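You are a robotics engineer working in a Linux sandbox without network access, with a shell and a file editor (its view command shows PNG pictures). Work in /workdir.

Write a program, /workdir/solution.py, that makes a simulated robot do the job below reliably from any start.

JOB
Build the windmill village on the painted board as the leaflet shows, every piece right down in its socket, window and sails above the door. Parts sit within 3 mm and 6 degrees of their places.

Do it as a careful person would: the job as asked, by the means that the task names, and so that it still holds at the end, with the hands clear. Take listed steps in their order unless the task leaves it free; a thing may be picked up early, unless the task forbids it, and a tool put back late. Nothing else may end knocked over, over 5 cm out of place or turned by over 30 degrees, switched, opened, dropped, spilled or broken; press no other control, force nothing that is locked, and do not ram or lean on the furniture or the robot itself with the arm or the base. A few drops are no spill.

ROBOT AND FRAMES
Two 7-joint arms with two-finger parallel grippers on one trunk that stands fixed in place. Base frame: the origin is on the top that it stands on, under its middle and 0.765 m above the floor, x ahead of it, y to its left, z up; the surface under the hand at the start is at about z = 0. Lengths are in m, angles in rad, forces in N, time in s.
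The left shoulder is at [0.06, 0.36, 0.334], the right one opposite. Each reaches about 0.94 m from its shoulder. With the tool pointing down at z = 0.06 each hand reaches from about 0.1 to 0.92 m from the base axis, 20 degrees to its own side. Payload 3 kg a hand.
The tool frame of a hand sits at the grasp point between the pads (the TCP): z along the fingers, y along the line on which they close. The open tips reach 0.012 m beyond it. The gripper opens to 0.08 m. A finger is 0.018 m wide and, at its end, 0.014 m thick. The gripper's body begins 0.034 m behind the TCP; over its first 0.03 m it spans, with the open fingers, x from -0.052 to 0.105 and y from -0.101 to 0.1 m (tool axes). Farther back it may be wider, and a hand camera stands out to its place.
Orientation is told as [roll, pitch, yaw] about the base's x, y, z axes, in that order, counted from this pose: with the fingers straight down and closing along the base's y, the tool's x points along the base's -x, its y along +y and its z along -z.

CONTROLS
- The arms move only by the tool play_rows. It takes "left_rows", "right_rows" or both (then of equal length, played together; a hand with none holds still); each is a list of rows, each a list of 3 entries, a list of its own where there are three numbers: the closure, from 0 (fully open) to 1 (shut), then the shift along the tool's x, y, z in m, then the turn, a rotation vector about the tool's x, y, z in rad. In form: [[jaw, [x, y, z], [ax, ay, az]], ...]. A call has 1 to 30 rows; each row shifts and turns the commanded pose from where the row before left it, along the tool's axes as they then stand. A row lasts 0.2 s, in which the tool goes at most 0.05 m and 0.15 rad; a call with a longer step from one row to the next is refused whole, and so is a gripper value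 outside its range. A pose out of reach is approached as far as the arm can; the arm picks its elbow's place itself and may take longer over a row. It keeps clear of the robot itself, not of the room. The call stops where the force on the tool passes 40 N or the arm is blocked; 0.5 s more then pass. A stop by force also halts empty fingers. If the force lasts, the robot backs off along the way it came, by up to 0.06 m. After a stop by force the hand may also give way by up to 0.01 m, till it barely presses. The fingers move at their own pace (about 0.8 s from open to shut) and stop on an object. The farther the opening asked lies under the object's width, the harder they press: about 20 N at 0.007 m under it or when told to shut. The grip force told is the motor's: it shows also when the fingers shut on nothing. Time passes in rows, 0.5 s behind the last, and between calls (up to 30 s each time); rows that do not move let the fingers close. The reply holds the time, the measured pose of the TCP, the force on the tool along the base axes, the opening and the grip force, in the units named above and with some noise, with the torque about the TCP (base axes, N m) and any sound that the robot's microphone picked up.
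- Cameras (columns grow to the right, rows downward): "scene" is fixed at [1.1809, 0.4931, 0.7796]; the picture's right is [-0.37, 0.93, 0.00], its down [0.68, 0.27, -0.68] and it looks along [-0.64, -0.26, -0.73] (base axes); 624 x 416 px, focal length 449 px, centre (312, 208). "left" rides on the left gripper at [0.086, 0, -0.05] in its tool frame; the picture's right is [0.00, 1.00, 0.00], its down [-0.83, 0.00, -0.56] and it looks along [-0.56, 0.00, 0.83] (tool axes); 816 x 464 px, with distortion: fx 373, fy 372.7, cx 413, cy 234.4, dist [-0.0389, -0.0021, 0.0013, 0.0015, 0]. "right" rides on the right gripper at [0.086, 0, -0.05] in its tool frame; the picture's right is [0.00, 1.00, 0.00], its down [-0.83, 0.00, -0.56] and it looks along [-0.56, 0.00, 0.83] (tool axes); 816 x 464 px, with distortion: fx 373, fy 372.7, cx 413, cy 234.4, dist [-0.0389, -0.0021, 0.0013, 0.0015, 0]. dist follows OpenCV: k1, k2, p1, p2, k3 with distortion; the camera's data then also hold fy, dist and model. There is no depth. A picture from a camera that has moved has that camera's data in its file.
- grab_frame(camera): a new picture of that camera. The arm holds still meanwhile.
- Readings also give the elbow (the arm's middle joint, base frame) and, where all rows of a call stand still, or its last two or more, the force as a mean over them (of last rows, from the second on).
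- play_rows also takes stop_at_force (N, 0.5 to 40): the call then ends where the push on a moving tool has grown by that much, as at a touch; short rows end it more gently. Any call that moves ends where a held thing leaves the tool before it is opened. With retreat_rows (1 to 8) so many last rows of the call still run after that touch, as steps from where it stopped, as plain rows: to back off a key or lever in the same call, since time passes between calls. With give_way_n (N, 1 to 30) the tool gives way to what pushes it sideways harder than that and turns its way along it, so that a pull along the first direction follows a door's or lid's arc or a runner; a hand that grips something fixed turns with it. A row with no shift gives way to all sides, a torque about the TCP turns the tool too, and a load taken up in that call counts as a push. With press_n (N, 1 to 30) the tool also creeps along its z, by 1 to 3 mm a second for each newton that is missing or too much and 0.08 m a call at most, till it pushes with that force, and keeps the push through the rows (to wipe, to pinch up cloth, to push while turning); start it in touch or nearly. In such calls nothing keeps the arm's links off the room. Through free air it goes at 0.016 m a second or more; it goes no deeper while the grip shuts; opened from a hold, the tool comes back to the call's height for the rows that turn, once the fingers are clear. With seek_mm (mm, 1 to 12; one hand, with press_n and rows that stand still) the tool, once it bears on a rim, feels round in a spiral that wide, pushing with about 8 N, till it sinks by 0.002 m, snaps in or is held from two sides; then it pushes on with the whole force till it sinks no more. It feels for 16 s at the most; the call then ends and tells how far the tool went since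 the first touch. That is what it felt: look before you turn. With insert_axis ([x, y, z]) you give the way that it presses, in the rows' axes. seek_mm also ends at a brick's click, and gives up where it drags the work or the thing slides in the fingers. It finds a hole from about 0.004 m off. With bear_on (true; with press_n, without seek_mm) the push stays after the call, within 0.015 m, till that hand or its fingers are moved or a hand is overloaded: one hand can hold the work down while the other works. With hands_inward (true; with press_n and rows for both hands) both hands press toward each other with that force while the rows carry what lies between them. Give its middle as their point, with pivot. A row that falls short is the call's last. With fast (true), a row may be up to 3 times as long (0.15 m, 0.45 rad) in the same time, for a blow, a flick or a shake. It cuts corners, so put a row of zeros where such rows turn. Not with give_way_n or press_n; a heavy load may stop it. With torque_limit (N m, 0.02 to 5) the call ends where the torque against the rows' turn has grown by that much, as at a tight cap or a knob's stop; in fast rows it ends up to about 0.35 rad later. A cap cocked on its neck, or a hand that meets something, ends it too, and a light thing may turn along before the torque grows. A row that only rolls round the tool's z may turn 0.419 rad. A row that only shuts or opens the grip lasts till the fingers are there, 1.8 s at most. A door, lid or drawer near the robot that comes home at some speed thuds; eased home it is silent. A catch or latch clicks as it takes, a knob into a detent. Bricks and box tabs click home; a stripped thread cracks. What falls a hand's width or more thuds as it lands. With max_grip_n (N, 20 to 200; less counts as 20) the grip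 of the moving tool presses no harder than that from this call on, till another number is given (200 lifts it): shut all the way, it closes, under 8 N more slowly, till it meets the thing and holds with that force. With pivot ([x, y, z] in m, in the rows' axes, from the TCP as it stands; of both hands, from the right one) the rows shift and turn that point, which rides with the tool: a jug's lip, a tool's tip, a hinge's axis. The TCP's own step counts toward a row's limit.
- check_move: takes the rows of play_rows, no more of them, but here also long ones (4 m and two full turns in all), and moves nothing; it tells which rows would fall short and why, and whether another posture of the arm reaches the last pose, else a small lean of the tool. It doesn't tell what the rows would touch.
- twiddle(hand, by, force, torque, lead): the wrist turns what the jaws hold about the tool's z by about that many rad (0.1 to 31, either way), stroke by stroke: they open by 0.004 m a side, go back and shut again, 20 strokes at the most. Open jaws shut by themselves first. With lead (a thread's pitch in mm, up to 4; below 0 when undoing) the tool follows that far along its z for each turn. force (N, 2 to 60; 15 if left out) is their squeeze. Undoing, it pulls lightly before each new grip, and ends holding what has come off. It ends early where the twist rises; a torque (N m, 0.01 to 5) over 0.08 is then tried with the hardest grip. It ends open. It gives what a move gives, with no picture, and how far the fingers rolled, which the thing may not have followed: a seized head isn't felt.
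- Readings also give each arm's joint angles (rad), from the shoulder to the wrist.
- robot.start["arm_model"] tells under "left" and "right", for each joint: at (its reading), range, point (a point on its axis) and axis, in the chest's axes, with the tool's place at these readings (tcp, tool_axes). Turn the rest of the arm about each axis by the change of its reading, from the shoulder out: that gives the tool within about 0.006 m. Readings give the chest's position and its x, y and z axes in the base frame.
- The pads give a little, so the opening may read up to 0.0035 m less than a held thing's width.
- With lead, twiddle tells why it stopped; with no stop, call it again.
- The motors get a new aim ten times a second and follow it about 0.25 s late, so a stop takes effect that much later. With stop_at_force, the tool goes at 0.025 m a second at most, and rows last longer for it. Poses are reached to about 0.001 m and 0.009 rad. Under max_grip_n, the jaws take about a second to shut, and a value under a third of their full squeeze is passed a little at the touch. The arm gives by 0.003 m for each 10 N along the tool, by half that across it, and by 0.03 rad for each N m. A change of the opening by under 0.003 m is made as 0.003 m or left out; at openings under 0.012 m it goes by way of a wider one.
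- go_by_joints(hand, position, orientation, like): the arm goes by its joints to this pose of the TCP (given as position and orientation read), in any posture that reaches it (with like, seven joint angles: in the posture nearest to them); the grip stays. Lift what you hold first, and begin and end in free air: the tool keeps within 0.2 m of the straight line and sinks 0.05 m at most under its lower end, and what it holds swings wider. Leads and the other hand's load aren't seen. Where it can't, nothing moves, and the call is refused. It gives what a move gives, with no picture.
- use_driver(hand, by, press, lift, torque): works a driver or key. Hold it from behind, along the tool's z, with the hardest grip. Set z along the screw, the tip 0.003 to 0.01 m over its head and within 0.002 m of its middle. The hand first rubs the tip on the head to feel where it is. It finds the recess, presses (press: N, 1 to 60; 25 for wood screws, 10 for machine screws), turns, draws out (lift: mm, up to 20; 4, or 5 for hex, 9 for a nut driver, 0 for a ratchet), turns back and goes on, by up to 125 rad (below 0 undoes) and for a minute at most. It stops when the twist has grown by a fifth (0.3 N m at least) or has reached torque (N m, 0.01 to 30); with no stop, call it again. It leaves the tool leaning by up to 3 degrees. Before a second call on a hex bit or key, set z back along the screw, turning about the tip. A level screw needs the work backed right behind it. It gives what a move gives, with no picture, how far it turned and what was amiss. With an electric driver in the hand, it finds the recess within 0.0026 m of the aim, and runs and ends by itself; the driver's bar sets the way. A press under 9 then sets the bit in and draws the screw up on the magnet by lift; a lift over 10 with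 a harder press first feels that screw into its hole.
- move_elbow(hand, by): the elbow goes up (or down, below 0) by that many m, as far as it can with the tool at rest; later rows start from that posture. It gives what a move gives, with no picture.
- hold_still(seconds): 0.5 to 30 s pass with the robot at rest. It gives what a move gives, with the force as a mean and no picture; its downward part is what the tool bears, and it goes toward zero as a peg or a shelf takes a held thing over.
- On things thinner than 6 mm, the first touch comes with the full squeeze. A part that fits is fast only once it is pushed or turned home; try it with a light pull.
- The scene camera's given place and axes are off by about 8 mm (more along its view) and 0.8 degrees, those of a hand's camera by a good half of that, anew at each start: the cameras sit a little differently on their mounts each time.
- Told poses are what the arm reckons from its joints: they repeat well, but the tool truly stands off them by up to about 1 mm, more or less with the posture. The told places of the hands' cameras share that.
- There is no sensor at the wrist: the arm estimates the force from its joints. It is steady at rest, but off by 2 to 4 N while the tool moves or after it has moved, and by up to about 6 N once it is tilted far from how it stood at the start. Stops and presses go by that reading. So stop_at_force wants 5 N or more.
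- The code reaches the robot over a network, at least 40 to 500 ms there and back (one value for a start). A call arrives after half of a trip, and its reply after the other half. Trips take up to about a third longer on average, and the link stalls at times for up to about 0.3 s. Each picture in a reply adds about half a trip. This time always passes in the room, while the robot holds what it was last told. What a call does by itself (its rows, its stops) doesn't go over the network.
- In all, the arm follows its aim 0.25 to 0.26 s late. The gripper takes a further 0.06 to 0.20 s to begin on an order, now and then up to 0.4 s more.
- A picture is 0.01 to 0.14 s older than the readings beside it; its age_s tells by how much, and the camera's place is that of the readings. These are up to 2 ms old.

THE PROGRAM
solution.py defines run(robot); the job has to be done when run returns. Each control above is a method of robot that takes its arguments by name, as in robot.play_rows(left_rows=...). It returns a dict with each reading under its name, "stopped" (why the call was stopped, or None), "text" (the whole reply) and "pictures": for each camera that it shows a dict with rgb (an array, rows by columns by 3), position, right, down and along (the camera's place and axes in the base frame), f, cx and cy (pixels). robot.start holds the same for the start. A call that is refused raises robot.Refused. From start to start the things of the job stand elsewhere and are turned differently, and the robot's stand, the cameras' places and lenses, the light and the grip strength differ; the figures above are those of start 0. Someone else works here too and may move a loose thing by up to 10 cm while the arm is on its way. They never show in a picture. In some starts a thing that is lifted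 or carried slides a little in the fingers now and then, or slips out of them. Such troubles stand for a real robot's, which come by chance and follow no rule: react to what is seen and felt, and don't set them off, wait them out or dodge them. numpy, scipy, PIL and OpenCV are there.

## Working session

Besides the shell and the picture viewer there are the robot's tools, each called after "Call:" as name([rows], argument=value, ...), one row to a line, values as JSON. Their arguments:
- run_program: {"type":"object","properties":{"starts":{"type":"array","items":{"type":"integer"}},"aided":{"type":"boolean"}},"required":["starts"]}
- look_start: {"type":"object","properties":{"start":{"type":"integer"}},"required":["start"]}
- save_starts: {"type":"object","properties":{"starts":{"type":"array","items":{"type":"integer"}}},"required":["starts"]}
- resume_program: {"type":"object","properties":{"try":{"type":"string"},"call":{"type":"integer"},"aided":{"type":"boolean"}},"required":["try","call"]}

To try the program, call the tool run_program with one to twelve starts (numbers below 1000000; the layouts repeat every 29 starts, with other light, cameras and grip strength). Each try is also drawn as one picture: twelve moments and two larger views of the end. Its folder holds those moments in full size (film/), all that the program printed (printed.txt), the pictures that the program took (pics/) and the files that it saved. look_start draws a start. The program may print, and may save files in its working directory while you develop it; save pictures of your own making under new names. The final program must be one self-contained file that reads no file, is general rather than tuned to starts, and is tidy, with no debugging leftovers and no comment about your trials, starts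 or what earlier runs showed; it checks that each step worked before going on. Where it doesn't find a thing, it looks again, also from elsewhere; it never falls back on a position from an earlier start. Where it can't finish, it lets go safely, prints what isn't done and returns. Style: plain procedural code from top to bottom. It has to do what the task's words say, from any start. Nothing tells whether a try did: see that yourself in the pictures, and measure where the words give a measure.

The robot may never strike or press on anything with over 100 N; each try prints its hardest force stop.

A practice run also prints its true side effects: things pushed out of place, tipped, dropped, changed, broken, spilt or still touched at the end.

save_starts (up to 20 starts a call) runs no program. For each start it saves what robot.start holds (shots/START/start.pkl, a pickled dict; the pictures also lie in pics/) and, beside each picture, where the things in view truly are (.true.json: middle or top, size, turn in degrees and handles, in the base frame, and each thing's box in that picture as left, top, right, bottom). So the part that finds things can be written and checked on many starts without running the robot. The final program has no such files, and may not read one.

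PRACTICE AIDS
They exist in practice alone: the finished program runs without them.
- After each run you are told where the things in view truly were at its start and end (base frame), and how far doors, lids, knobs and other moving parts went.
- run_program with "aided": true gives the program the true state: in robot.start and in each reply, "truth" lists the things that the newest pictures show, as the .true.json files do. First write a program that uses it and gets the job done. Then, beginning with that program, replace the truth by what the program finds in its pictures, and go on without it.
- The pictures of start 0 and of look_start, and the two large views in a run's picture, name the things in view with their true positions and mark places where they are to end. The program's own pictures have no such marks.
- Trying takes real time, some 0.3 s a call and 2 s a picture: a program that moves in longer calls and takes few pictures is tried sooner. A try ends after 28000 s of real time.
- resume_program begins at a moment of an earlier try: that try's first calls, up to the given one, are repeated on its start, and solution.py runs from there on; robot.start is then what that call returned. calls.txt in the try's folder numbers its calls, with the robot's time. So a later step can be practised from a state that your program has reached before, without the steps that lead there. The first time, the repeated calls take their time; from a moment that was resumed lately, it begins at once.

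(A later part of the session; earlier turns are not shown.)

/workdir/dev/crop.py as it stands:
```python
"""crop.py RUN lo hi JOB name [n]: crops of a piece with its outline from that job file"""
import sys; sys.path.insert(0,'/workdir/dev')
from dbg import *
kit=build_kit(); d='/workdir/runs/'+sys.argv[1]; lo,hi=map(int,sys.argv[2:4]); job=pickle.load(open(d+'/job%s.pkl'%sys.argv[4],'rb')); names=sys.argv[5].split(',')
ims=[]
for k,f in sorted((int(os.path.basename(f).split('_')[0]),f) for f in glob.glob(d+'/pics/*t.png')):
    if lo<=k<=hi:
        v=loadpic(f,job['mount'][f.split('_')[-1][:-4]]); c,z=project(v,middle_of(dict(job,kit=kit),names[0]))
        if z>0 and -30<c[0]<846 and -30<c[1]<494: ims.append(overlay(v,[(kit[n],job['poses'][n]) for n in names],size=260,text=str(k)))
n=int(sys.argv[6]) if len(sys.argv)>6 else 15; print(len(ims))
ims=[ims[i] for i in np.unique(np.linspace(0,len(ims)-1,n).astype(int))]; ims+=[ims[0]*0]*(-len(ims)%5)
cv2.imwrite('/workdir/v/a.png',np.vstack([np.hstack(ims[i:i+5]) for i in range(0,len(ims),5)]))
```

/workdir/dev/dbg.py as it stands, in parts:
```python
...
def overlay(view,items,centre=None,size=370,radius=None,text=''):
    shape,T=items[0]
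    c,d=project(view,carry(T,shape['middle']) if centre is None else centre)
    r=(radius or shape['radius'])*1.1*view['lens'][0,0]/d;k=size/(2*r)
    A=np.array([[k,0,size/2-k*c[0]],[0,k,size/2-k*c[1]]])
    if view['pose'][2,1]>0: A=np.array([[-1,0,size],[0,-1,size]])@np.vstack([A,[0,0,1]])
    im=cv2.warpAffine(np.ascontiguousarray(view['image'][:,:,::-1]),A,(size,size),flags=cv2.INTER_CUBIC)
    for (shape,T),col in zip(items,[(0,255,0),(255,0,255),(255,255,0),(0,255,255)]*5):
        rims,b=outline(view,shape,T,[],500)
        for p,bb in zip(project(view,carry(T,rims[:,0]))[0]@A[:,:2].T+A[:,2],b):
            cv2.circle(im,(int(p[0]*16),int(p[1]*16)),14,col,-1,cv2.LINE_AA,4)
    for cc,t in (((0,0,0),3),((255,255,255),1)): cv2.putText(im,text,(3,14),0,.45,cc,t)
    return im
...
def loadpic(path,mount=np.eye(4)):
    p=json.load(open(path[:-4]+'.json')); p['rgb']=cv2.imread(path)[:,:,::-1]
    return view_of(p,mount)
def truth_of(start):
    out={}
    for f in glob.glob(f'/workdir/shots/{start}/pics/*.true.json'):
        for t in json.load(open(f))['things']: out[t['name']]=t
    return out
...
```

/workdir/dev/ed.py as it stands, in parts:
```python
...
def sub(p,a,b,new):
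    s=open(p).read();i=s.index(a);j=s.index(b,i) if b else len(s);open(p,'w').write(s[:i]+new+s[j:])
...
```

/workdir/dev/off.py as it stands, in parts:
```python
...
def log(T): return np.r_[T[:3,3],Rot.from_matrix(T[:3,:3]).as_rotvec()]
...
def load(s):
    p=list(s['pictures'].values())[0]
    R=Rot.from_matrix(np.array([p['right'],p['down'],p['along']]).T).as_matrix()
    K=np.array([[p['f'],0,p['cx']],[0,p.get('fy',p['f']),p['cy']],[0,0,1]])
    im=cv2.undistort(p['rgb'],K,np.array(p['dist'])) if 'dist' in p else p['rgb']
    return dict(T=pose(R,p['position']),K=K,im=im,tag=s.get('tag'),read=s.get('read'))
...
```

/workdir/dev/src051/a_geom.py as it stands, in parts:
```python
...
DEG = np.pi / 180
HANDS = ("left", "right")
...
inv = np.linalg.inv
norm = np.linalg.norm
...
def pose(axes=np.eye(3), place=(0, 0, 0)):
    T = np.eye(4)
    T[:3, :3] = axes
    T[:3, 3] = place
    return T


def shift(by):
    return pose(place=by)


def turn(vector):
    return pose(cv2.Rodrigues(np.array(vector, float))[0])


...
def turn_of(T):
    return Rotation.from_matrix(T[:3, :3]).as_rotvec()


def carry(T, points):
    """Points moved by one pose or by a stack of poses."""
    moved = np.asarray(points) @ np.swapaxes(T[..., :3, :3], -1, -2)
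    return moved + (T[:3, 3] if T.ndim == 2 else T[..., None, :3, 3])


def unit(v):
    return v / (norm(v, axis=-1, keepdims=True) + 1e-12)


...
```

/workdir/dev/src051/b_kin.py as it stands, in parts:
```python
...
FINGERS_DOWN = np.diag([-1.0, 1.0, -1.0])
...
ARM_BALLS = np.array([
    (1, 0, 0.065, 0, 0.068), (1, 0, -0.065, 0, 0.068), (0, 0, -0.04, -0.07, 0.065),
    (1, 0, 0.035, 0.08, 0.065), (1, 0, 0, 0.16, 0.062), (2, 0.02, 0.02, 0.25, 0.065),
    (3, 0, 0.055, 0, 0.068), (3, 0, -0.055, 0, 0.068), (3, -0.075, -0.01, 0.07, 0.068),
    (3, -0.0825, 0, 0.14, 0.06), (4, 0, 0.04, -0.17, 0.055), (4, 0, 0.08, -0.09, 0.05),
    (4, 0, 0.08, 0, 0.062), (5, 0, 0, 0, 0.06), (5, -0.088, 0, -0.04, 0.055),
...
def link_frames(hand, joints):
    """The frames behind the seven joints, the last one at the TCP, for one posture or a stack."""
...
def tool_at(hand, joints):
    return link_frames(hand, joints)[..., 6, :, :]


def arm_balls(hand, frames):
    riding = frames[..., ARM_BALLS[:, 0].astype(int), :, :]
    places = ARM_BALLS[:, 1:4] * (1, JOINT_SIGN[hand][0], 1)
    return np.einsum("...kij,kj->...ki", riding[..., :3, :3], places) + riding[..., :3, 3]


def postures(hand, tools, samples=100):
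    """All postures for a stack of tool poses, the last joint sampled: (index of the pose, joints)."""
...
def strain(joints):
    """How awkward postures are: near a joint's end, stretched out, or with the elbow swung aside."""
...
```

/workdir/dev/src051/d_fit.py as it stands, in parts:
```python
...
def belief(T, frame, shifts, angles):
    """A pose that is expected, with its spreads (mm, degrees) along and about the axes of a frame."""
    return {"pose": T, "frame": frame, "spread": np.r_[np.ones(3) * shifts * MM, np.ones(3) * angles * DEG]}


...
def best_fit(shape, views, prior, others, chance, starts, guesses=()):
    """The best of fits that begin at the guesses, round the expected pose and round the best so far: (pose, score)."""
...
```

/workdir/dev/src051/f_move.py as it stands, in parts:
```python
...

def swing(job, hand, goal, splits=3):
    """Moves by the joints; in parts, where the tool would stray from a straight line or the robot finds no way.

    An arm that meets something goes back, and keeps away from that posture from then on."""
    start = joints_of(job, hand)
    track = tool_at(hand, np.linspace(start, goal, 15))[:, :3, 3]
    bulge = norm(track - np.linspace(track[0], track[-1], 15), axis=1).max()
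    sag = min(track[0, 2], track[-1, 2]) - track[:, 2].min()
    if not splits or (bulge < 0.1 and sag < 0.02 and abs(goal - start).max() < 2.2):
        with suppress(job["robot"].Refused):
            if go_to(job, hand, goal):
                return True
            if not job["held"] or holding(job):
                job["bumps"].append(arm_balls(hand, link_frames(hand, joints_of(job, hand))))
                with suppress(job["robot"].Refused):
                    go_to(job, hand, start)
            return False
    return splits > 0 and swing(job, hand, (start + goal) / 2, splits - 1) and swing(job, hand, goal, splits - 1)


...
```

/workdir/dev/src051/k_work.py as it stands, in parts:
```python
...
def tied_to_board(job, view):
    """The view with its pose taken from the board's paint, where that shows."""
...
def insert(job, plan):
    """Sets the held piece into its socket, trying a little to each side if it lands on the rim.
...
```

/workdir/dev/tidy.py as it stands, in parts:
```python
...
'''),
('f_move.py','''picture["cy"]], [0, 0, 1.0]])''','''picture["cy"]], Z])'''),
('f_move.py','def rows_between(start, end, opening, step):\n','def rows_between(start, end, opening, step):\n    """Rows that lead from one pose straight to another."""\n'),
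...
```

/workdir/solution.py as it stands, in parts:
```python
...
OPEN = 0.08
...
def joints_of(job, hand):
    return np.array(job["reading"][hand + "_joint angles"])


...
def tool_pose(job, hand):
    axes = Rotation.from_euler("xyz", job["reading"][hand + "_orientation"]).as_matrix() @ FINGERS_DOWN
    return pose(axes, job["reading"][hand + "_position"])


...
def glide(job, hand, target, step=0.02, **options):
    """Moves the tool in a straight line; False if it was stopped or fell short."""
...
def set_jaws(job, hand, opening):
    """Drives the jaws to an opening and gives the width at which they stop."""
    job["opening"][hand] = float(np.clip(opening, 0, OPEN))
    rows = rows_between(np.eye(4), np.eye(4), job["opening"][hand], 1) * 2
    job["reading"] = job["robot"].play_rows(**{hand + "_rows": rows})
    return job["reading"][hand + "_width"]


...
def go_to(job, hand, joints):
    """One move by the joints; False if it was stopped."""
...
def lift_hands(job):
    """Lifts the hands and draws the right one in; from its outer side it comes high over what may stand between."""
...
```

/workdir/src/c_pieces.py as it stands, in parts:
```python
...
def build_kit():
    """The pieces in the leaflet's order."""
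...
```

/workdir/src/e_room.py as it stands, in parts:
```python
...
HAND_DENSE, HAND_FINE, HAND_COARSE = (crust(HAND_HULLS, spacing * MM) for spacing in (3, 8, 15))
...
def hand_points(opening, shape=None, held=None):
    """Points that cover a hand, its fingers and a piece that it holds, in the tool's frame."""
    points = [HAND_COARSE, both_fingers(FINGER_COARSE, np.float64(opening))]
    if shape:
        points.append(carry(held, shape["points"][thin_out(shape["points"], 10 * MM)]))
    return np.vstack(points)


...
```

View /workdir/v/b.png

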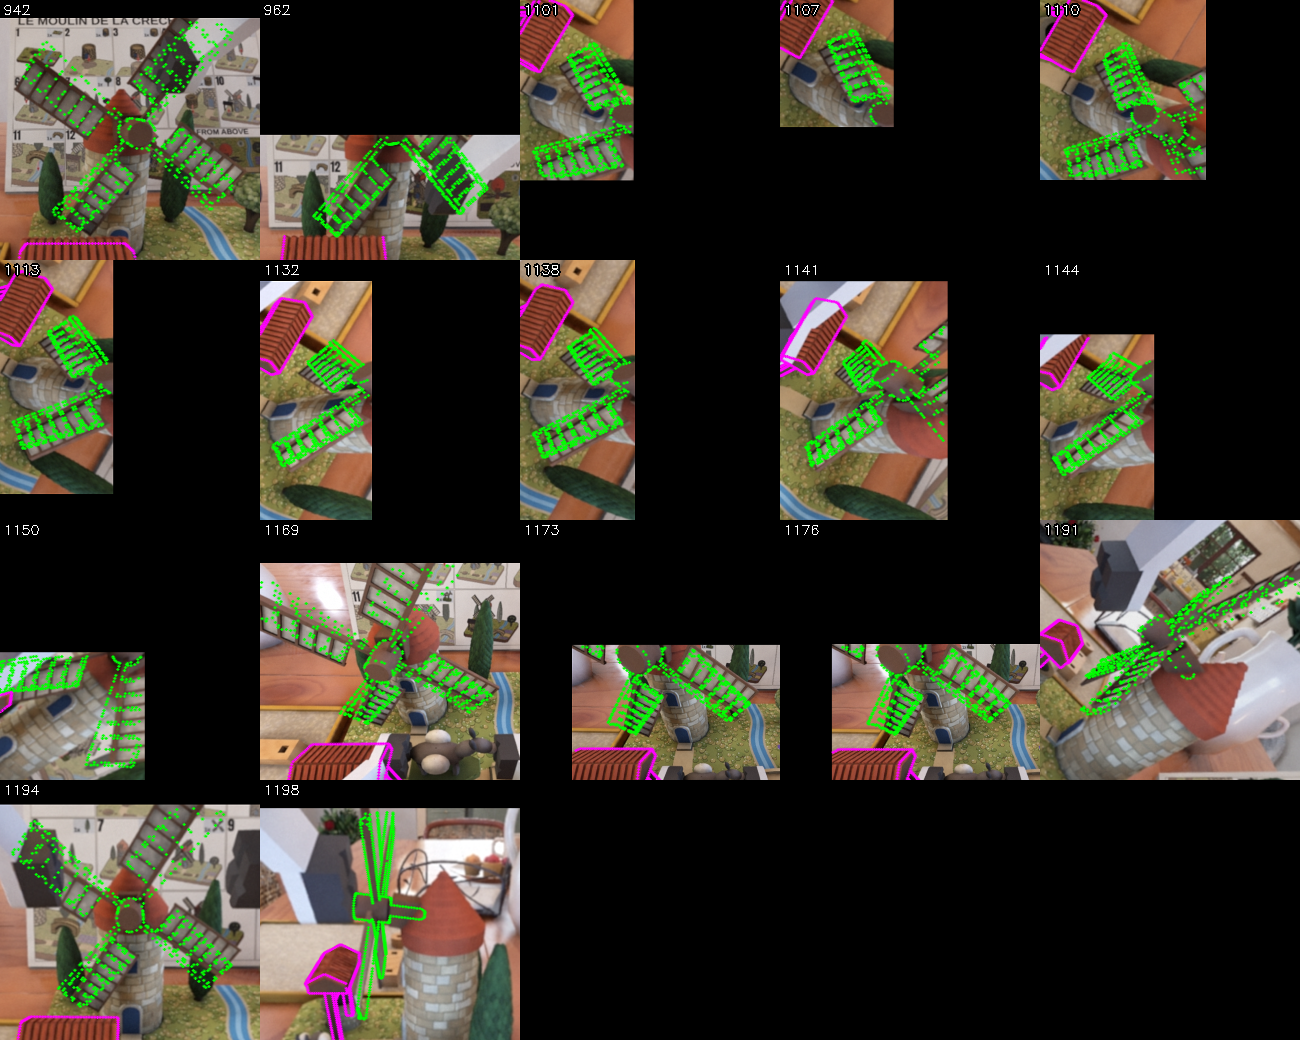

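View /workdir/v/a.png

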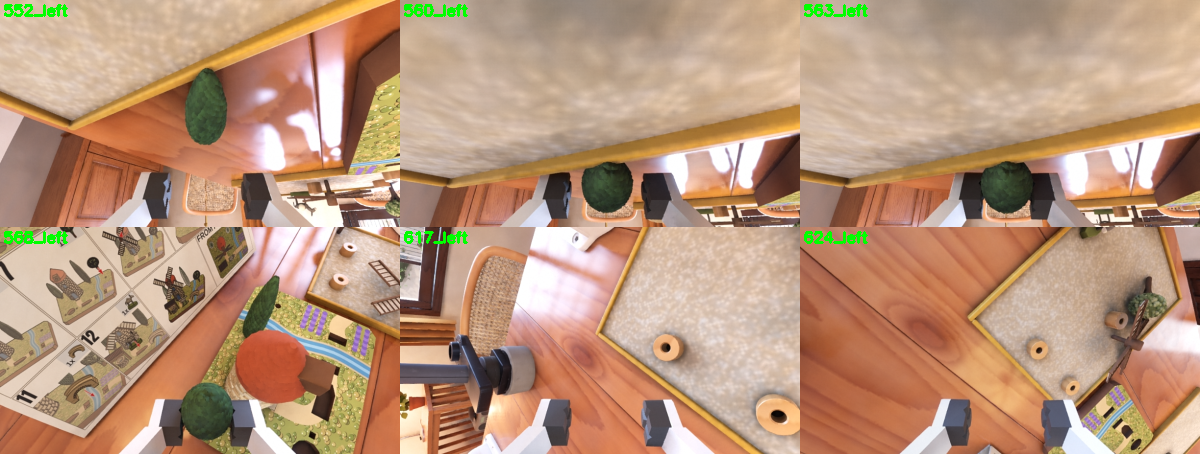

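```bash
cd /workdir; cat > dev/ex4.py <<'E'
import sys; sys.path.insert(0,'/workdir/dev')
from dbg import *
eu=lambda T: Rotation.from_matrix(T[:3,:3]@FINGERS_DOWN).as_euler('xyz')/DEG
for f in sorted(glob.glob('/workdir/runs/*/log.txt')):
    if not os.path.exists(f[:-7]+'swings.txt'): continue
    for l in open(f):
        if 'STOP go_by_joints' in l and 'left the' in l:
            c=int(l.split()[1][1:]); sw=np.loadtxt(f[:-7]+'swings.txt'); s=sw[sw[:,0]==c-1][0]; h=HANDS[int(s[1])]
            Q=np.linspace(s[2:9],s[9:16],200); tr=tool_at(h,Q); T=tool_at(h,s[16:23])
            k=norm(tr[:,:3,3]-T[:3,3],axis=1).argmin()
            print(f.split('/')[3],c,'%.2f'%(k/199),'start',eu(tr[0]),'goal',eu(tr[-1]),'model',eu(tr[k]),'real',eu(T),(T-tr[k])[:3,3]*1000)
sw=np.loadtxt('/workdir/runs/055_start5801/swings.txt')
for s in sw[(sw[:,0]>550)&(sw[:,0]<560)]:
    fr=link_frames('left',np.linspace(s[2:9],s[16:23],60)); print(s[0],'lowest hand',carry(fr[:,6],hand_points(.08))[...,2].min(),'arm',(arm_balls('left',fr)[...,2]-ARM_BALLS[:,4]).min(),fr[-1,6,:3,3])
E
python3 dev/ex4.py
```

```text
025_start107 346 0.56 start [-0.14 -0.02 29.66] goal [  0.73  -1.87 100.27] model [ 1.13 -0.86 68.01] real [ 0.57 -0.99 68.21] [-0.07  0.64 -0.41]
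035_start94 1891 0.78 start [ 9.01 -3.51 87.41] goal [-18.75   1.61 108.85] model [-12.97  -0.69 104.63] real [-12.5   -1.02 105.01] [ 0.65  1.43 -0.14]
043_start130 399 0.96 start [  0.16  -0.04 -31.38] goal [  1.36  -6.12 -47.59] model [  1.23  -5.91 -46.9 ] real [  1.75  -5.98 -46.78] [ 1.25 -0.36  0.72]
045_start131 456 0.55 start [-0.18 30.58 -2.23] goal [-31.62  -2.24 -76.02] model [-24.9   18.12 -47.  ] real [-18.13  13.53 -44.71] [-0.07 -0.54 -0.88]
049_start130024 1081 0.30 start [ -0.04 -22.72  -0.23] goal [ -0.16 -22.72 -89.55] model [ -0.74 -17.61 -26.01] real [  0.19 -22.88 -26.67] [-0.46  1.56  0.15]
049_start512554 328 1.00 start [   0.03    7.39 -140.98] goal [   0.05    7.39 -141.01] model [   0.05    7.39 -141.01] real [  -0.21    7.32 -141.09] [0.26 0.41 0.52]
055_start5808 999 1.00 start [-0.49 60.13 28.21] goal [-1.21 60.27 29.27] model [-1.21 60.27 29.27] real [-0.84 60.5  29.44] [ 0.8   0.42 -0.43]
552.0 lowest hand 0.058415505090655524 arm 0.15526427932771242 [0.68 0.15 0.11]
553.0 lowest hand 0.07643194540693761 arm 0.1906186785038575 [0.66 0.11 0.14]
556.0 lowest hand 0.12437560752352364 arm 0.199 [0.5  0.08 0.25]
557.0 lowest hand 0.07600555145079316 arm 0.17121763274551471 [0.28 0.18 0.12]
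```

```bash
cd /workdir; python3 - <<'E'
import sys; sys.path.insert(0,'dev')
from dbg import *
for k,t in truth_of(0).items(): print(k,t.get('middle'),t.get('size'))
for tilt in (50,-50):
  for yaw in (0,45,90,-45,-90):
    T=turn(Z*yaw*DEG)@turn(Y*tilt*DEG)@pose(FINGERS_DOWN)@turn(Z*90*DEG)
    P=carry(T,HAND_FINE); low=P[P[:,2]<P[:,2].min()+.002].mean(0)
    T=shift(np.array([.35,.208,.11])-low)@T
    i,q=postures('left',T[None]); q=q[(q[:,6]>-2.2)&(q[:,6]<.65)]
    if len(q): q=q[strain(q).argmin()]; print(tilt,yaw,T[:3,3],q,strain(q),[carry(tool_at('left',q+np.r_[[0]*6,a]),hand_points(.08))[:,2].min().round(3) for a in (-1.3,0,1.3)])
E
```

```text
painted village board None [0.25, 0.19, 0.019]
mill tower foot None [0.058, 0.068, 0.06]
mill tower top None [0.055, 0.055, 0.05]
well roof None [0.058, 0.03, 0.071]
mill roof None [0.057, 0.064, 0.052]
sail cross None [0.134, 0.134, 0.044]
tall cypress None [0.027, 0.026, 0.125]
stone well None [0.034, 0.034, 0.032]
stone bridge None [0.06, 0.024, 0.031]
little olive tree None [0.05, 0.05, 0.067]
clay donkey None [0.052, 0.023, 0.058]
short cypress None [0.027, 0.026, 0.085]
windmill leaflet None [0.42, 0.193, 0.265]
flower bunch None [0.321, 0.229, 0.497]
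village piece tray None [0.24, 0.3, 0.024]
50 0 [0.26 0.21 0.16] [ 0.18 -0.04  0.24  2.66  0.33  1.37 -1.37] 0.028096680852917447 [np.float64(0.123), np.float64(0.11), np.float64(0.138)]
50 45 [0.29 0.15 0.16] [ 0.19 -0.12  0.19  2.78  0.91  1.14 -1.09] 0.22987301468296623 [np.float64(0.123), np.float64(0.11), np.float64(0.138)]
50 90 [0.35 0.12 0.16] [-0.56 -0.35  1.06  2.86  1.73  1.02 -0.92] 1.199389432416045 [np.float64(0.123), np.float64(0.11), np.float64(0.138)]
50 -45 [0.29 0.27 0.16] [ 0.4  -0.03  0.13  2.65 -0.2   1.39 -1.71] 0.023912813290368234 [np.float64(0.123), np.float64(0.11), np.float64(0.138)]
50 -90 [0.35 0.3  0.16] [ 0.1  -0.12  0.5   2.75 -0.71  1.16 -2.04] 0.19336189964953984 [np.float64(0.123), np.float64(0.11), np.float64(0.138)]
-50 0 [0.44 0.21 0.16] [ 1.64 -0.6  -1.38  2.87 -2.32  0.85  0.64] 2.1498261773159735 [np.float64(0.137), np.float64(0.11), np.float64(0.123)]
-50 45 [0.41 0.27 0.16] [-0.74 -0.65  1.33  2.93 -0.87  0.29  0.64] 1.9248938919756997 [np.float64(0.137), np.float64(0.11), np.float64(0.123)]
-50 90 [0.35 0.3  0.16] [-0.73 -0.62  1.46  2.81 -0.13  0.94  0.64] 1.1707062160085617 [np.float64(0.137), np.float64(0.11), np.float64(0.123)]
-50 -45 [0.42 0.15 0.16] [-1.41  1.09  1.38  2.77 -2.57  0.47 -0.26] 2.262449816365188 [np.float64(0.137), np.float64(0.11), np.float64(0.123)]
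-50 -90 [0.35 0.12 0.16] [-1.44  1.26  1.22  2.85 -1.44  0.33 -2.04] 2.0286632550675003 [np.float64(0.137), np.float64(0.11), np.float64(0.123)]
```

```bash
cd /workdir; cat src/*.py > solution.py; cat >> solution.py <<'E'

def run(robot):
    import os
    job={"robot":robot,"reading":robot.start,"opening":dict.fromkeys(HANDS,OPEN),"held":None}
    job["aim"]={h:tool_pose(job,h) for h in HANDS}
    lift_hands(job)
    if not os.getcwd().endswith("start0"):
        T=shift((0.342,0.437,0.043))@turn(Z*-16*DEG)@pose(FINGERS_DOWN)
        glide(job,"left",shift(Z*.15)@T); glide(job,"left",T,.01); print("grip",set_jaws(job,"left",0)); glide(job,"left",shift(Z*.2)@T,.01)
    mid=np.array([0.18,-0.04,0.24,2.66,0.33,1.37,-1.37]); d=np.array([.4,0,0,0,0,0,1.2])
    tree=np.array([[.35,.208,z] for z in np.arange(.01,.133,.003)])
    print([(cKDTree(tree).query(carry(tool_at("left",mid+k*d),HAND_FINE))[0].min()*1000).round() for k in np.linspace(-1,1,9)])
    A=tool_at("left",mid-d); i,q=postures("left",(shift(Z*.15)@A)[None]); up=q[norm(q-mid+d,axis=1).argmin()]
    for q in (up,mid-d,mid+d):
        robot.grab_frame(camera="scene")
        go_to(job,"left",q); print(job["reading"]["time_s"],job["reading"]["stopped"],joints_of(job,"left"),[v for k,v in job["reading"].items() if "sound" in k or "heard" in k])
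    robot.hold_still(seconds=2)
E
```

```text
(no output)
```

Call:
run_program(starts=[0,29], aided=true)

```text
start 0: the program ran to its end; ended at 20 s after 10 calls; force stops 0; side effects: none; picture: runs/056_start0/film.png
truly, at the start (base frame, m): painted village board middle [0.549, 0.183, 0.01], turned 180.0 degrees; mill tower foot middle [0.751, 0.413, 0.038], turned -145.0 degrees; mill tower top middle [0.858, 0.391, 0.033], turned 109.0 degrees; well roof middle [0.849, 0.201, 0.028], turned -55.0 degrees; mill roof middle [0.757, 0.299, 0.034], turned -5.0 degrees; sail cross middle [0.262, 0.318, 0.03], turned -16.0 degrees; tall cypress middle [0.35, 0.208, 0.071], turned 179.0 degrees; stone well middle [0.632, 0.34, 0.016], turned 175.0 degrees; stone bridge middle [0.205, 0.47, 0.02], turned 46.0 degrees; little olive tree middle [0.365, 0.124, 0.034], turned 153.0 degrees; clay donkey middle [0.34, 0.437, 0.037], turned 164.0 degrees; short cypress middle [0.861, 0.3, 0.02], turned -61.0 degrees; windmill leaflet middle [0.522, -0.073, 0.133], turned 168.0 degrees; flower bunch middle [0.926, -0.019, 0.254], turned 90.0 degrees; village piece tray middle [0.282, 0.319, 0.014], turned 179.0 degrees; village piece tray middle [0.818, 0.316, 0.012], turned 180.0 degrees
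truly, at the end (base frame, m): painted village board middle [0.549, 0.183, 0.01], turned 180.0 degrees; mill tower foot middle [0.751, 0.413, 0.038], turned -145.0 degrees; mill tower top middle [0.858, 0.391, 0.033], turned 109.0 degrees; well roof middle [0.849, 0.201, 0.028], turned -55.0 degrees; mill roof middle [0.757, 0.299, 0.034], turned -5.0 degrees; sail cross middle [0.235, 0.31, 0.03], turned -24.0 degrees; tall cypress middle [0.3, 0.19, 0.07], turned 177.0 degrees; stone well middle [0.632, 0.34, 0.016], turned 175.0 degrees; stone bridge middle [0.201, 0.47, 0.02], turned 41.0 degrees; little olive tree middle [0.365, 0.124, 0.034], turned 153.0 degrees; clay donkey middle [0.329, 0.417, 0.037], turned 156.0 degrees; short cypress middle [0.861, 0.3, 0.02], turned -61.0 degrees; village piece tray middle [0.255, 0.309, 0.014], turned 171.0 degrees; windmill leaflet middle [0.522, -0.073, 0.133], turned 168.0 degrees
[np.float64(48.0), np.float64(29.0), np.float64(12.0), np.float64(5.0), np.float64(4.0), np.float64(2.0), np.float64(14.0), np.float64(35.0), np.float64(62.0)]
11.2 None [-0.126 -0.36   0.106  2.529  0.319  1.81  -2.477] []
12.8 None [-0.101 -0.035  0.119  2.658  0.328  1.37  -2.567] []
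17.0 None [ 0.55  -0.035  0.271  2.656  0.326  1.372 -0.168] []

start 29: the program ran to its end; ended at 34 s after 14 calls; force stops 0; side effects: mill donkey is still touched; picture: runs/056_start29/film.png
truly, at the start (base frame, m): painted village board middle [0.549, 0.183, 0.01], turned -180.0 degrees; mill tower foot middle [0.751, 0.413, 0.038], turned -145.0 degrees; mill tower top middle [0.858, 0.391, 0.033], turned 109.0 degrees; well roof middle [0.849, 0.202, 0.028], turned -55.0 degrees; mill roof middle [0.757, 0.299, 0.034], turned -5.0 degrees; sail cross middle [0.262, 0.318, 0.03], turned -16.0 degrees; tall cypress middle [0.35, 0.208, 0.071], turned 179.0 degrees; stone well middle [0.632, 0.34, 0.016], turned 175.0 degrees; stone bridge middle [0.205, 0.47, 0.02], turned 47.0 degrees; little olive tree middle [0.365, 0.124, 0.034], turned 153.0 degrees; clay donkey middle [0.34, 0.437, 0.037], turned 164.0 degrees; short cypress middle [0.861, 0.301, 0.02], turned -61.0 degrees; windmill leaflet middle [0.522, -0.073, 0.133], turned 168.0 degrees; flower bunch middle [0.926, -0.019, 0.254], turned 90.0 degrees; flower jug middle [0.946, -0.001, 0.101], turned 40.0 degrees; village piece tray middle [0.282, 0.319, 0.014], turned 179.0 degrees
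truly, at the end (base frame, m): painted village board middle [0.549, 0.183, 0.01], turned -180.0 degrees; mill tower foot middle [0.751, 0.413, 0.038], turned -145.0 degrees; mill tower top middle [0.858, 0.391, 0.033], turned 109.0 degrees; well roof middle [0.849, 0.202, 0.028], turned -55.0 degrees; mill roof middle [0.757, 0.299, 0.034], turned -5.0 degrees; sail cross middle [0.262, 0.318, 0.03], turned -16.0 degrees; tall cypress middle [0.35, 0.208, 0.071], turned 179.0 degrees; stone well middle [0.632, 0.34, 0.016], turned 175.0 degrees; stone bridge middle [0.205, 0.47, 0.02], turned 47.0 degrees; little olive tree middle [0.365, 0.124, 0.034], turned 153.0 degrees; clay donkey middle [0.179, 0.144, 0.161], turned 125.0 degrees; short cypress middle [0.861, 0.301, 0.02], turned -61.0 degrees; village piece tray middle [0.282, 0.319, 0.014], turned 179.0 degrees; windmill leaflet middle [0.522, -0.073, 0.133], turned 168.0 degrees
grip 0.022
[np.float64(48.0), np.float64(29.0), np.float64(12.0), np.float64(5.0), np.float64(4.0), np.float64(2.0), np.float64(14.0), np.float64(35.0), np.float64(62.0)]
25.5 None [-0.134 -0.358  0.117  2.529  0.319  1.812 -2.48 ] []
27.0 None [-0.11  -0.04   0.131  2.662  0.326  1.367 -2.567] []
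31.1 None [ 0.468 -0.045  0.351  2.662  0.339  1.37  -0.182] []
```

```bash
cd /workdir; python3 - <<'E'
import sys; sys.path.insert(0,'dev')
from ed import *
sub('f_move.py','def swing(','        with suppress(job["robot"].Refused):\n            if go_to','''def swing(job, hand, goal, splits=3):
    """Moves by the joints; in parts where the robot would find no way, or leave this one to keep a held piece level.

    An arm that meets something goes back, and keeps away from that posture from then on."""
    start = joints_of(job, hand)
    tools = tool_at(hand, np.linspace(start, goal, 15))
    track, ups = tools[:, :3, 3], tools[:, 2, :3]
    bulge = norm(track - np.linspace(track[0], track[-1], 15), axis=1).max()
    sag = min(track[0, 2], track[-1, 2]) - track[:, 2].min()
    sway = norm(ups - unit(np.linspace(ups[0], ups[-1], 15)), axis=1).max() if job["held"] else 0
    if not splits or (bulge < 0.1 and sag < 0.02 and sway < 2 * DEG and abs(goal - start).max() < 2.2):
''')
E
cat > dev/ex5.py <<'E'
import sys; sys.path.insert(0,'/workdir/dev')
from dbg import *
for pat in sys.argv[1:]:
  S=[]
  for d in sorted(glob.glob('/workdir/runs/'+pat+'*')):
    sw=np.loadtxt(d+'/swings.txt')
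    ev=sorted((int(os.path.basename(f)[:4]),*os.path.basename(f)[5:-4].split('_'),f) for f in glob.glob(d+'/ov/*.pkl'))
    for a,b in zip(ev,ev[1:]):
        if a[1]=='held' and b[1]=='held':
            for l in sw[(sw[:,0]>=a[0])&(sw[:,0]<b[0])]:
                u=tool_at(HANDS[int(l[1])],np.linspace(l[2:9],l[9:16],15))[:,2,:3]; s=norm(u-unit(np.linspace(u[0],u[-1],15)),axis=1).max()/DEG; S.append(s)
                if '5808' in d and 895<l[0]<1000: print(int(l[0]),a[2],round(s,1))
  print(pat,len(S),np.percentile(S,[50,75,90,97,100]))
E
python3 dev/ex5.py 049 055; awk 'length>120{print FILENAME": "FNR}' src/*.py
```

```text
049 215 [ 3.23  6.77  9.48 15.05 24.67]
911 stonebridge 1.4
912 stonebridge 1.0
913 stonebridge 0.3
943 stonebridge 0.2
055 234 [ 1.59  6.06 12.11 18.8  31.13]
```

```bash
cd /workdir; dev/L 055_start5808 600 722 | cut -c1-150; sed -i 's/outline(view,shape,T,\[\],500)/outline(view,shape,T,[],int(os.environ.get("N",500)))/' dev/dbg.py; N=90 python3 dev/crop.py 055_start5808 715 1105 974 "sail cross" 15
```

```text
 c603 look l olive tree True 0.74 3 mid [461. 153.3 43.7] tilt 1 err 0.1 -0.1 0.4
 c603 == sail cross
 c612 look l sail cross True 0.81 2 mid [306.9 327.1 28.6] tilt 0
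 c612 plan l sail cross w 16 at [-0. 4.3 48.4] tilts 30 51
 c646 roof -0.3 score 0.82
 c649 roof -0.3 score 0.79
 c652 roof -0.8 score 0.81
 c655 roof -1.1 score 0.77
 c658 release at -0.0 -0.3 0.5 -0.0 0.1 -0.2
 c667 look l sail cross True 0.75 2 mid [601.3 196.7 132. ] tilt 83 err 0.3 0.2 3.4
 c667 == stone well
 c676 look l stone well False 0.49 3 mid [851.5 328.7 27.8] tilt 1
 c721 recognise 3 scans; missing []
20
```

View /workdir/v/a.png

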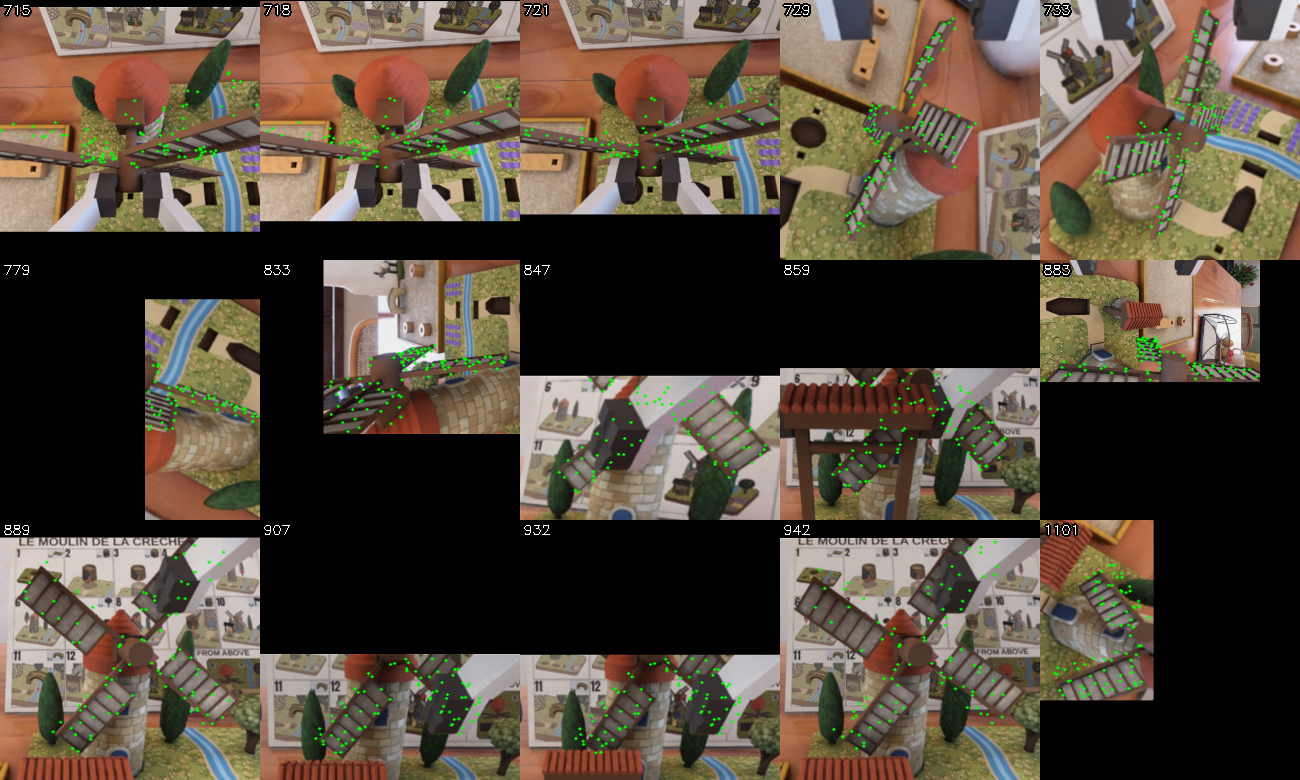

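```bash
cd /workdir; cat > solution.py <<'E'
def run(robot):
    robot.hold_still(seconds=1)
E
awk '$4!="check_move"{n++; if (n==889||n==897||n==914||n==927||n==944||n==966||n==975||n==998) print n, $0}' runs/055_start5808/calls.txt
```

```text
889 906 1302.0 s grab_frame
897 914 1316.1 s grab_frame
914 934 1345.7 s go_by_joints
927 947 1367.0 s grab_frame
944 965 1390.9 s go_by_joints
966 987 1415.2 s play_rows
975 996 1430.9 s go_by_joints
998 1033 1467.8 s go_by_joints
```

Call:
resume_program(try="055_start5808", call=947)

```text
start 5808: the program ran to its end; ended at 1369 s after 1 calls; force stops 0; side effects: none; picture: runs/057_start5808/film.png
truly, at the start (base frame, m): painted village board middle [0.556, 0.203, 0.01], turned 180.0 degrees; mill tower foot middle [0.66, 0.438, 0.03], turned 118.0 degrees; mill tower top middle [0.864, 0.401, 0.033], turned 129.0 degrees; well roof middle [0.654, 0.342, 0.036], turned -157.0 degrees; mill roof middle [0.764, 0.368, 0.034], turned -155.0 degrees; sail cross middle [0.307, 0.327, 0.03], turned 179.0 degrees; tall cypress middle [0.341, 0.209, 0.071], turned 179.0 degrees; stone well middle [0.849, 0.323, 0.024], turned -61.0 degrees; stone bridge middle [0.194, 0.269, 0.024], turned -97.0 degrees; little olive tree middle [0.229, 0.113, 0.034], turned -154.0 degrees; clay donkey middle [0.183, 0.341, 0.037], turned -69.0 degrees; short cypress middle [0.87, 0.259, 0.02], turned 37.0 degrees; windmill leaflet middle [0.525, -0.056, 0.133], turned -179.0 degrees; flower bunch middle [0.926, -0.019, 0.254], turned 90.0 degrees; flower jug middle [0.946, -0.001, 0.101], turned 40.0 degrees; village piece tray middle [0.822, 0.307, 0.012], turned 179.0 degrees
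truly, at the end (base frame, m): painted village board middle [0.556, 0.203, 0.01], turned 180.0 degrees; mill tower foot middle [0.602, 0.168, 0.04], turned 180.0 degrees; mill tower top middle [0.602, 0.163, 0.087], turned -180.0 degrees; well roof middle [0.639, 0.251, 0.046], turned 180.0 degrees; mill roof middle [0.602, 0.166, 0.13], turned -180.0 degrees; sail cross middle [0.602, 0.198, 0.133], turned 150.0 degrees; tall cypress middle [0.534, 0.135, 0.073], turned 61.0 degrees; stone well middle [0.639, 0.251, 0.026], turned 172.0 degrees; stone bridge middle [0.496, 0.404, 0.016], turned 0.0 degrees; little olive tree middle [0.461, 0.153, 0.044], turned -148.0 degrees; short cypress middle [0.659, 0.137, 0.053], turned -27.0 degrees; village piece tray middle [0.272, 0.319, 0.014], turned 179.0 degrees; village piece tray middle [0.822, 0.307, 0.012], turned 179.0 degrees
```

Call:
resume_program(try="055_start5808", call=1033)

```text
start 5808: the program ran to its end; ended at 1470 s after 1 calls; force stops 0; side effects: mill donkey is still touched; picture: runs/058_start5808/film.png
truly, at the start (base frame, m): painted village board middle [0.556, 0.203, 0.01], turned 180.0 degrees; mill tower foot middle [0.66, 0.438, 0.03], turned 118.0 degrees; mill tower top middle [0.864, 0.401, 0.033], turned 129.0 degrees; well roof middle [0.654, 0.342, 0.036], turned -157.0 degrees; mill roof middle [0.764, 0.368, 0.034], turned -155.0 degrees; sail cross middle [0.307, 0.327, 0.03], turned 179.0 degrees; tall cypress middle [0.341, 0.209, 0.071], turned 179.0 degrees; stone well middle [0.849, 0.323, 0.024], turned -61.0 degrees; stone bridge middle [0.194, 0.269, 0.024], turned -97.0 degrees; little olive tree middle [0.229, 0.113, 0.034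], turned -154.0 degrees; clay donkey middle [0.183, 0.341, 0.037], turned -69.0 degrees; short cypress middle [0.87, 0.259, 0.02], turned 37.0 degrees; windmill leaflet middle [0.525, -0.056, 0.133], turned -179.0 degrees; flower bunch middle [0.926, -0.019, 0.254], turned 90.0 degrees; flower jug middle [0.946, -0.001, 0.101], turned 40.0 degrees; village piece tray middle [0.822, 0.307, 0.012], turned 179.0 degrees
truly, at the end (base frame, m): painted village board middle [0.556, 0.203, 0.01], turned 180.0 degrees; mill tower foot middle [0.602, 0.168, 0.04], turned 180.0 degrees; mill tower top middle [0.602, 0.163, 0.087], turned -180.0 degrees; well roof middle [0.639, 0.251, 0.046], turned 180.0 degrees; mill roof middle [0.602, 0.166, 0.13], turned -180.0 degrees; sail cross middle [0.602, 0.198, 0.133], turned 150.0 degrees; tall cypress middle [0.534, 0.135, 0.073], turned 61.0 degrees; stone well middle [0.639, 0.251, 0.026], turned 172.0 degrees; stone bridge middle [0.497, 0.248, 0.026], turned 0.0 degrees; little olive tree middle [0.461, 0.153, 0.044], turned -148.0 degrees; short cypress middle [0.659, 0.137, 0.053], turned -27.0 degrees; village piece tray middle [0.272, 0.319, 0.014], turned 179.0 degrees; village piece tray middle [0.822, 0.307, 0.012], turned 179.0 degrees; windmill leaflet middle [0.525, -0.056, 0.133], turned -179.0 degrees
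```

Call:
resume_program(try="055_start5808", call=906)

```text
start 5808: the program ran to its end; ended at 1304 s after 1 calls; force stops 0; side effects: none; picture: runs/059_start5808/film.png
truly, at the start (base frame, m): painted village board middle [0.556, 0.203, 0.01], turned 180.0 degrees; mill tower foot middle [0.66, 0.438, 0.03], turned 118.0 degrees; mill tower top middle [0.864, 0.401, 0.033], turned 129.0 degrees; well roof middle [0.654, 0.342, 0.036], turned -157.0 degrees; mill roof middle [0.764, 0.368, 0.034], turned -155.0 degrees; sail cross middle [0.307, 0.327, 0.03], turned 179.0 degrees; tall cypress middle [0.341, 0.209, 0.071], turned 179.0 degrees; stone well middle [0.849, 0.323, 0.024], turned -61.0 degrees; stone bridge middle [0.194, 0.269, 0.024], turned -97.0 degrees; little olive tree middle [0.229, 0.113, 0.034], turned -154.0 degrees; clay donkey middle [0.183, 0.341, 0.037], turned -69.0 degrees; short cypress middle [0.87, 0.259, 0.02], turned 37.0 degrees; windmill leaflet middle [0.525, -0.056, 0.133], turned -179.0 degrees; flower bunch middle [0.926, -0.019, 0.254], turned 90.0 degrees; flower jug middle [0.946, -0.001, 0.101], turned 40.0 degrees; village piece tray middle [0.822, 0.307, 0.012], turned 179.0 degrees
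truly, at the end (base frame, m): painted village board middle [0.556, 0.203, 0.01], turned 180.0 degrees; mill tower foot middle [0.602, 0.168, 0.04], turned 180.0 degrees; mill tower top middle [0.602, 0.163, 0.087], turned -180.0 degrees; well roof middle [0.639, 0.251, 0.046], turned 180.0 degrees; mill roof middle [0.602, 0.166, 0.13], turned -180.0 degrees; sail cross middle [0.602, 0.198, 0.133], turned 150.0 degrees; tall cypress middle [0.534, 0.135, 0.073], turned 61.0 degrees; stone well middle [0.639, 0.251, 0.026], turned 172.0 degrees; little olive tree middle [0.461, 0.153, 0.044], turned -148.0 degrees; short cypress middle [0.659, 0.137, 0.053], turned -27.0 degrees; village piece tray middle [0.822, 0.307, 0.012], turned 179.0 degrees; village piece tray middle [0.272, 0.319, 0.014], turned 179.0 degrees; windmill leaflet middle [0.525, -0.056, 0.133], turned -179.0 degrees
```

```bash
cd /workdir; cat > dev/t62.py <<'E'
import sys; sys.path.insert(0,'/workdir/dev')
from dbg import *
kit=build_kit(); d='/workdir/runs/055_start5808'; job=pickle.load(open(d+'/job974.pkl','rb')); job['kit']=kit; n='sail cross'; T0=job['poses'][n]
for k in (729,733,779,833,847,859,883,889,907,913,932,942,962,1101):
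    f=glob.glob(d+'/pics/%d_left.png'%k)
    if not f: continue
    v=tied_to_board(job,dict(loadpic(f[0],job['mount']['left']),tool=np.eye(4),gain=job['gain']['left']))
    T,s=best_fit(kit[n],[v],belief(T0,T0@shift(kit[n]['middle']),1,(1,1,25)),[],job['chance'],0,[T0@turn(Z*a*DEG) for a in range(-15,16,3)])
    print(k,'%.2f'%s,turn_of(inv(T0)@T)/DEG)
E
python3 dev/t62.py
```

```text
729 0.76 [-0.04  0.17 -0.07]
733 0.76 [-0.14 -0.22  0.18]
779 0.79 [ 0.06 -0.1   0.05]
833 0.72 [ 0.07 -0.14  0.66]
847 0.59 [-0.15  0.26  0.31]
859 0.59 [0.12 0.16 0.48]
883 0.73 [-0.07 -0.42  2.72]
889 0.74 [ 0.06 -0.16  2.49]
907 0.63 [ 0.37 -0.01  4.22]
932 0.61 [ 0.16 -0.47  7.64]
942 0.76 [ 0.25 -1.13  7.67]
962 0.62 [ 0.42 -0.48  9.1 ]
1101 0.79 [ 0.76 -1.58  9.2 ]
```

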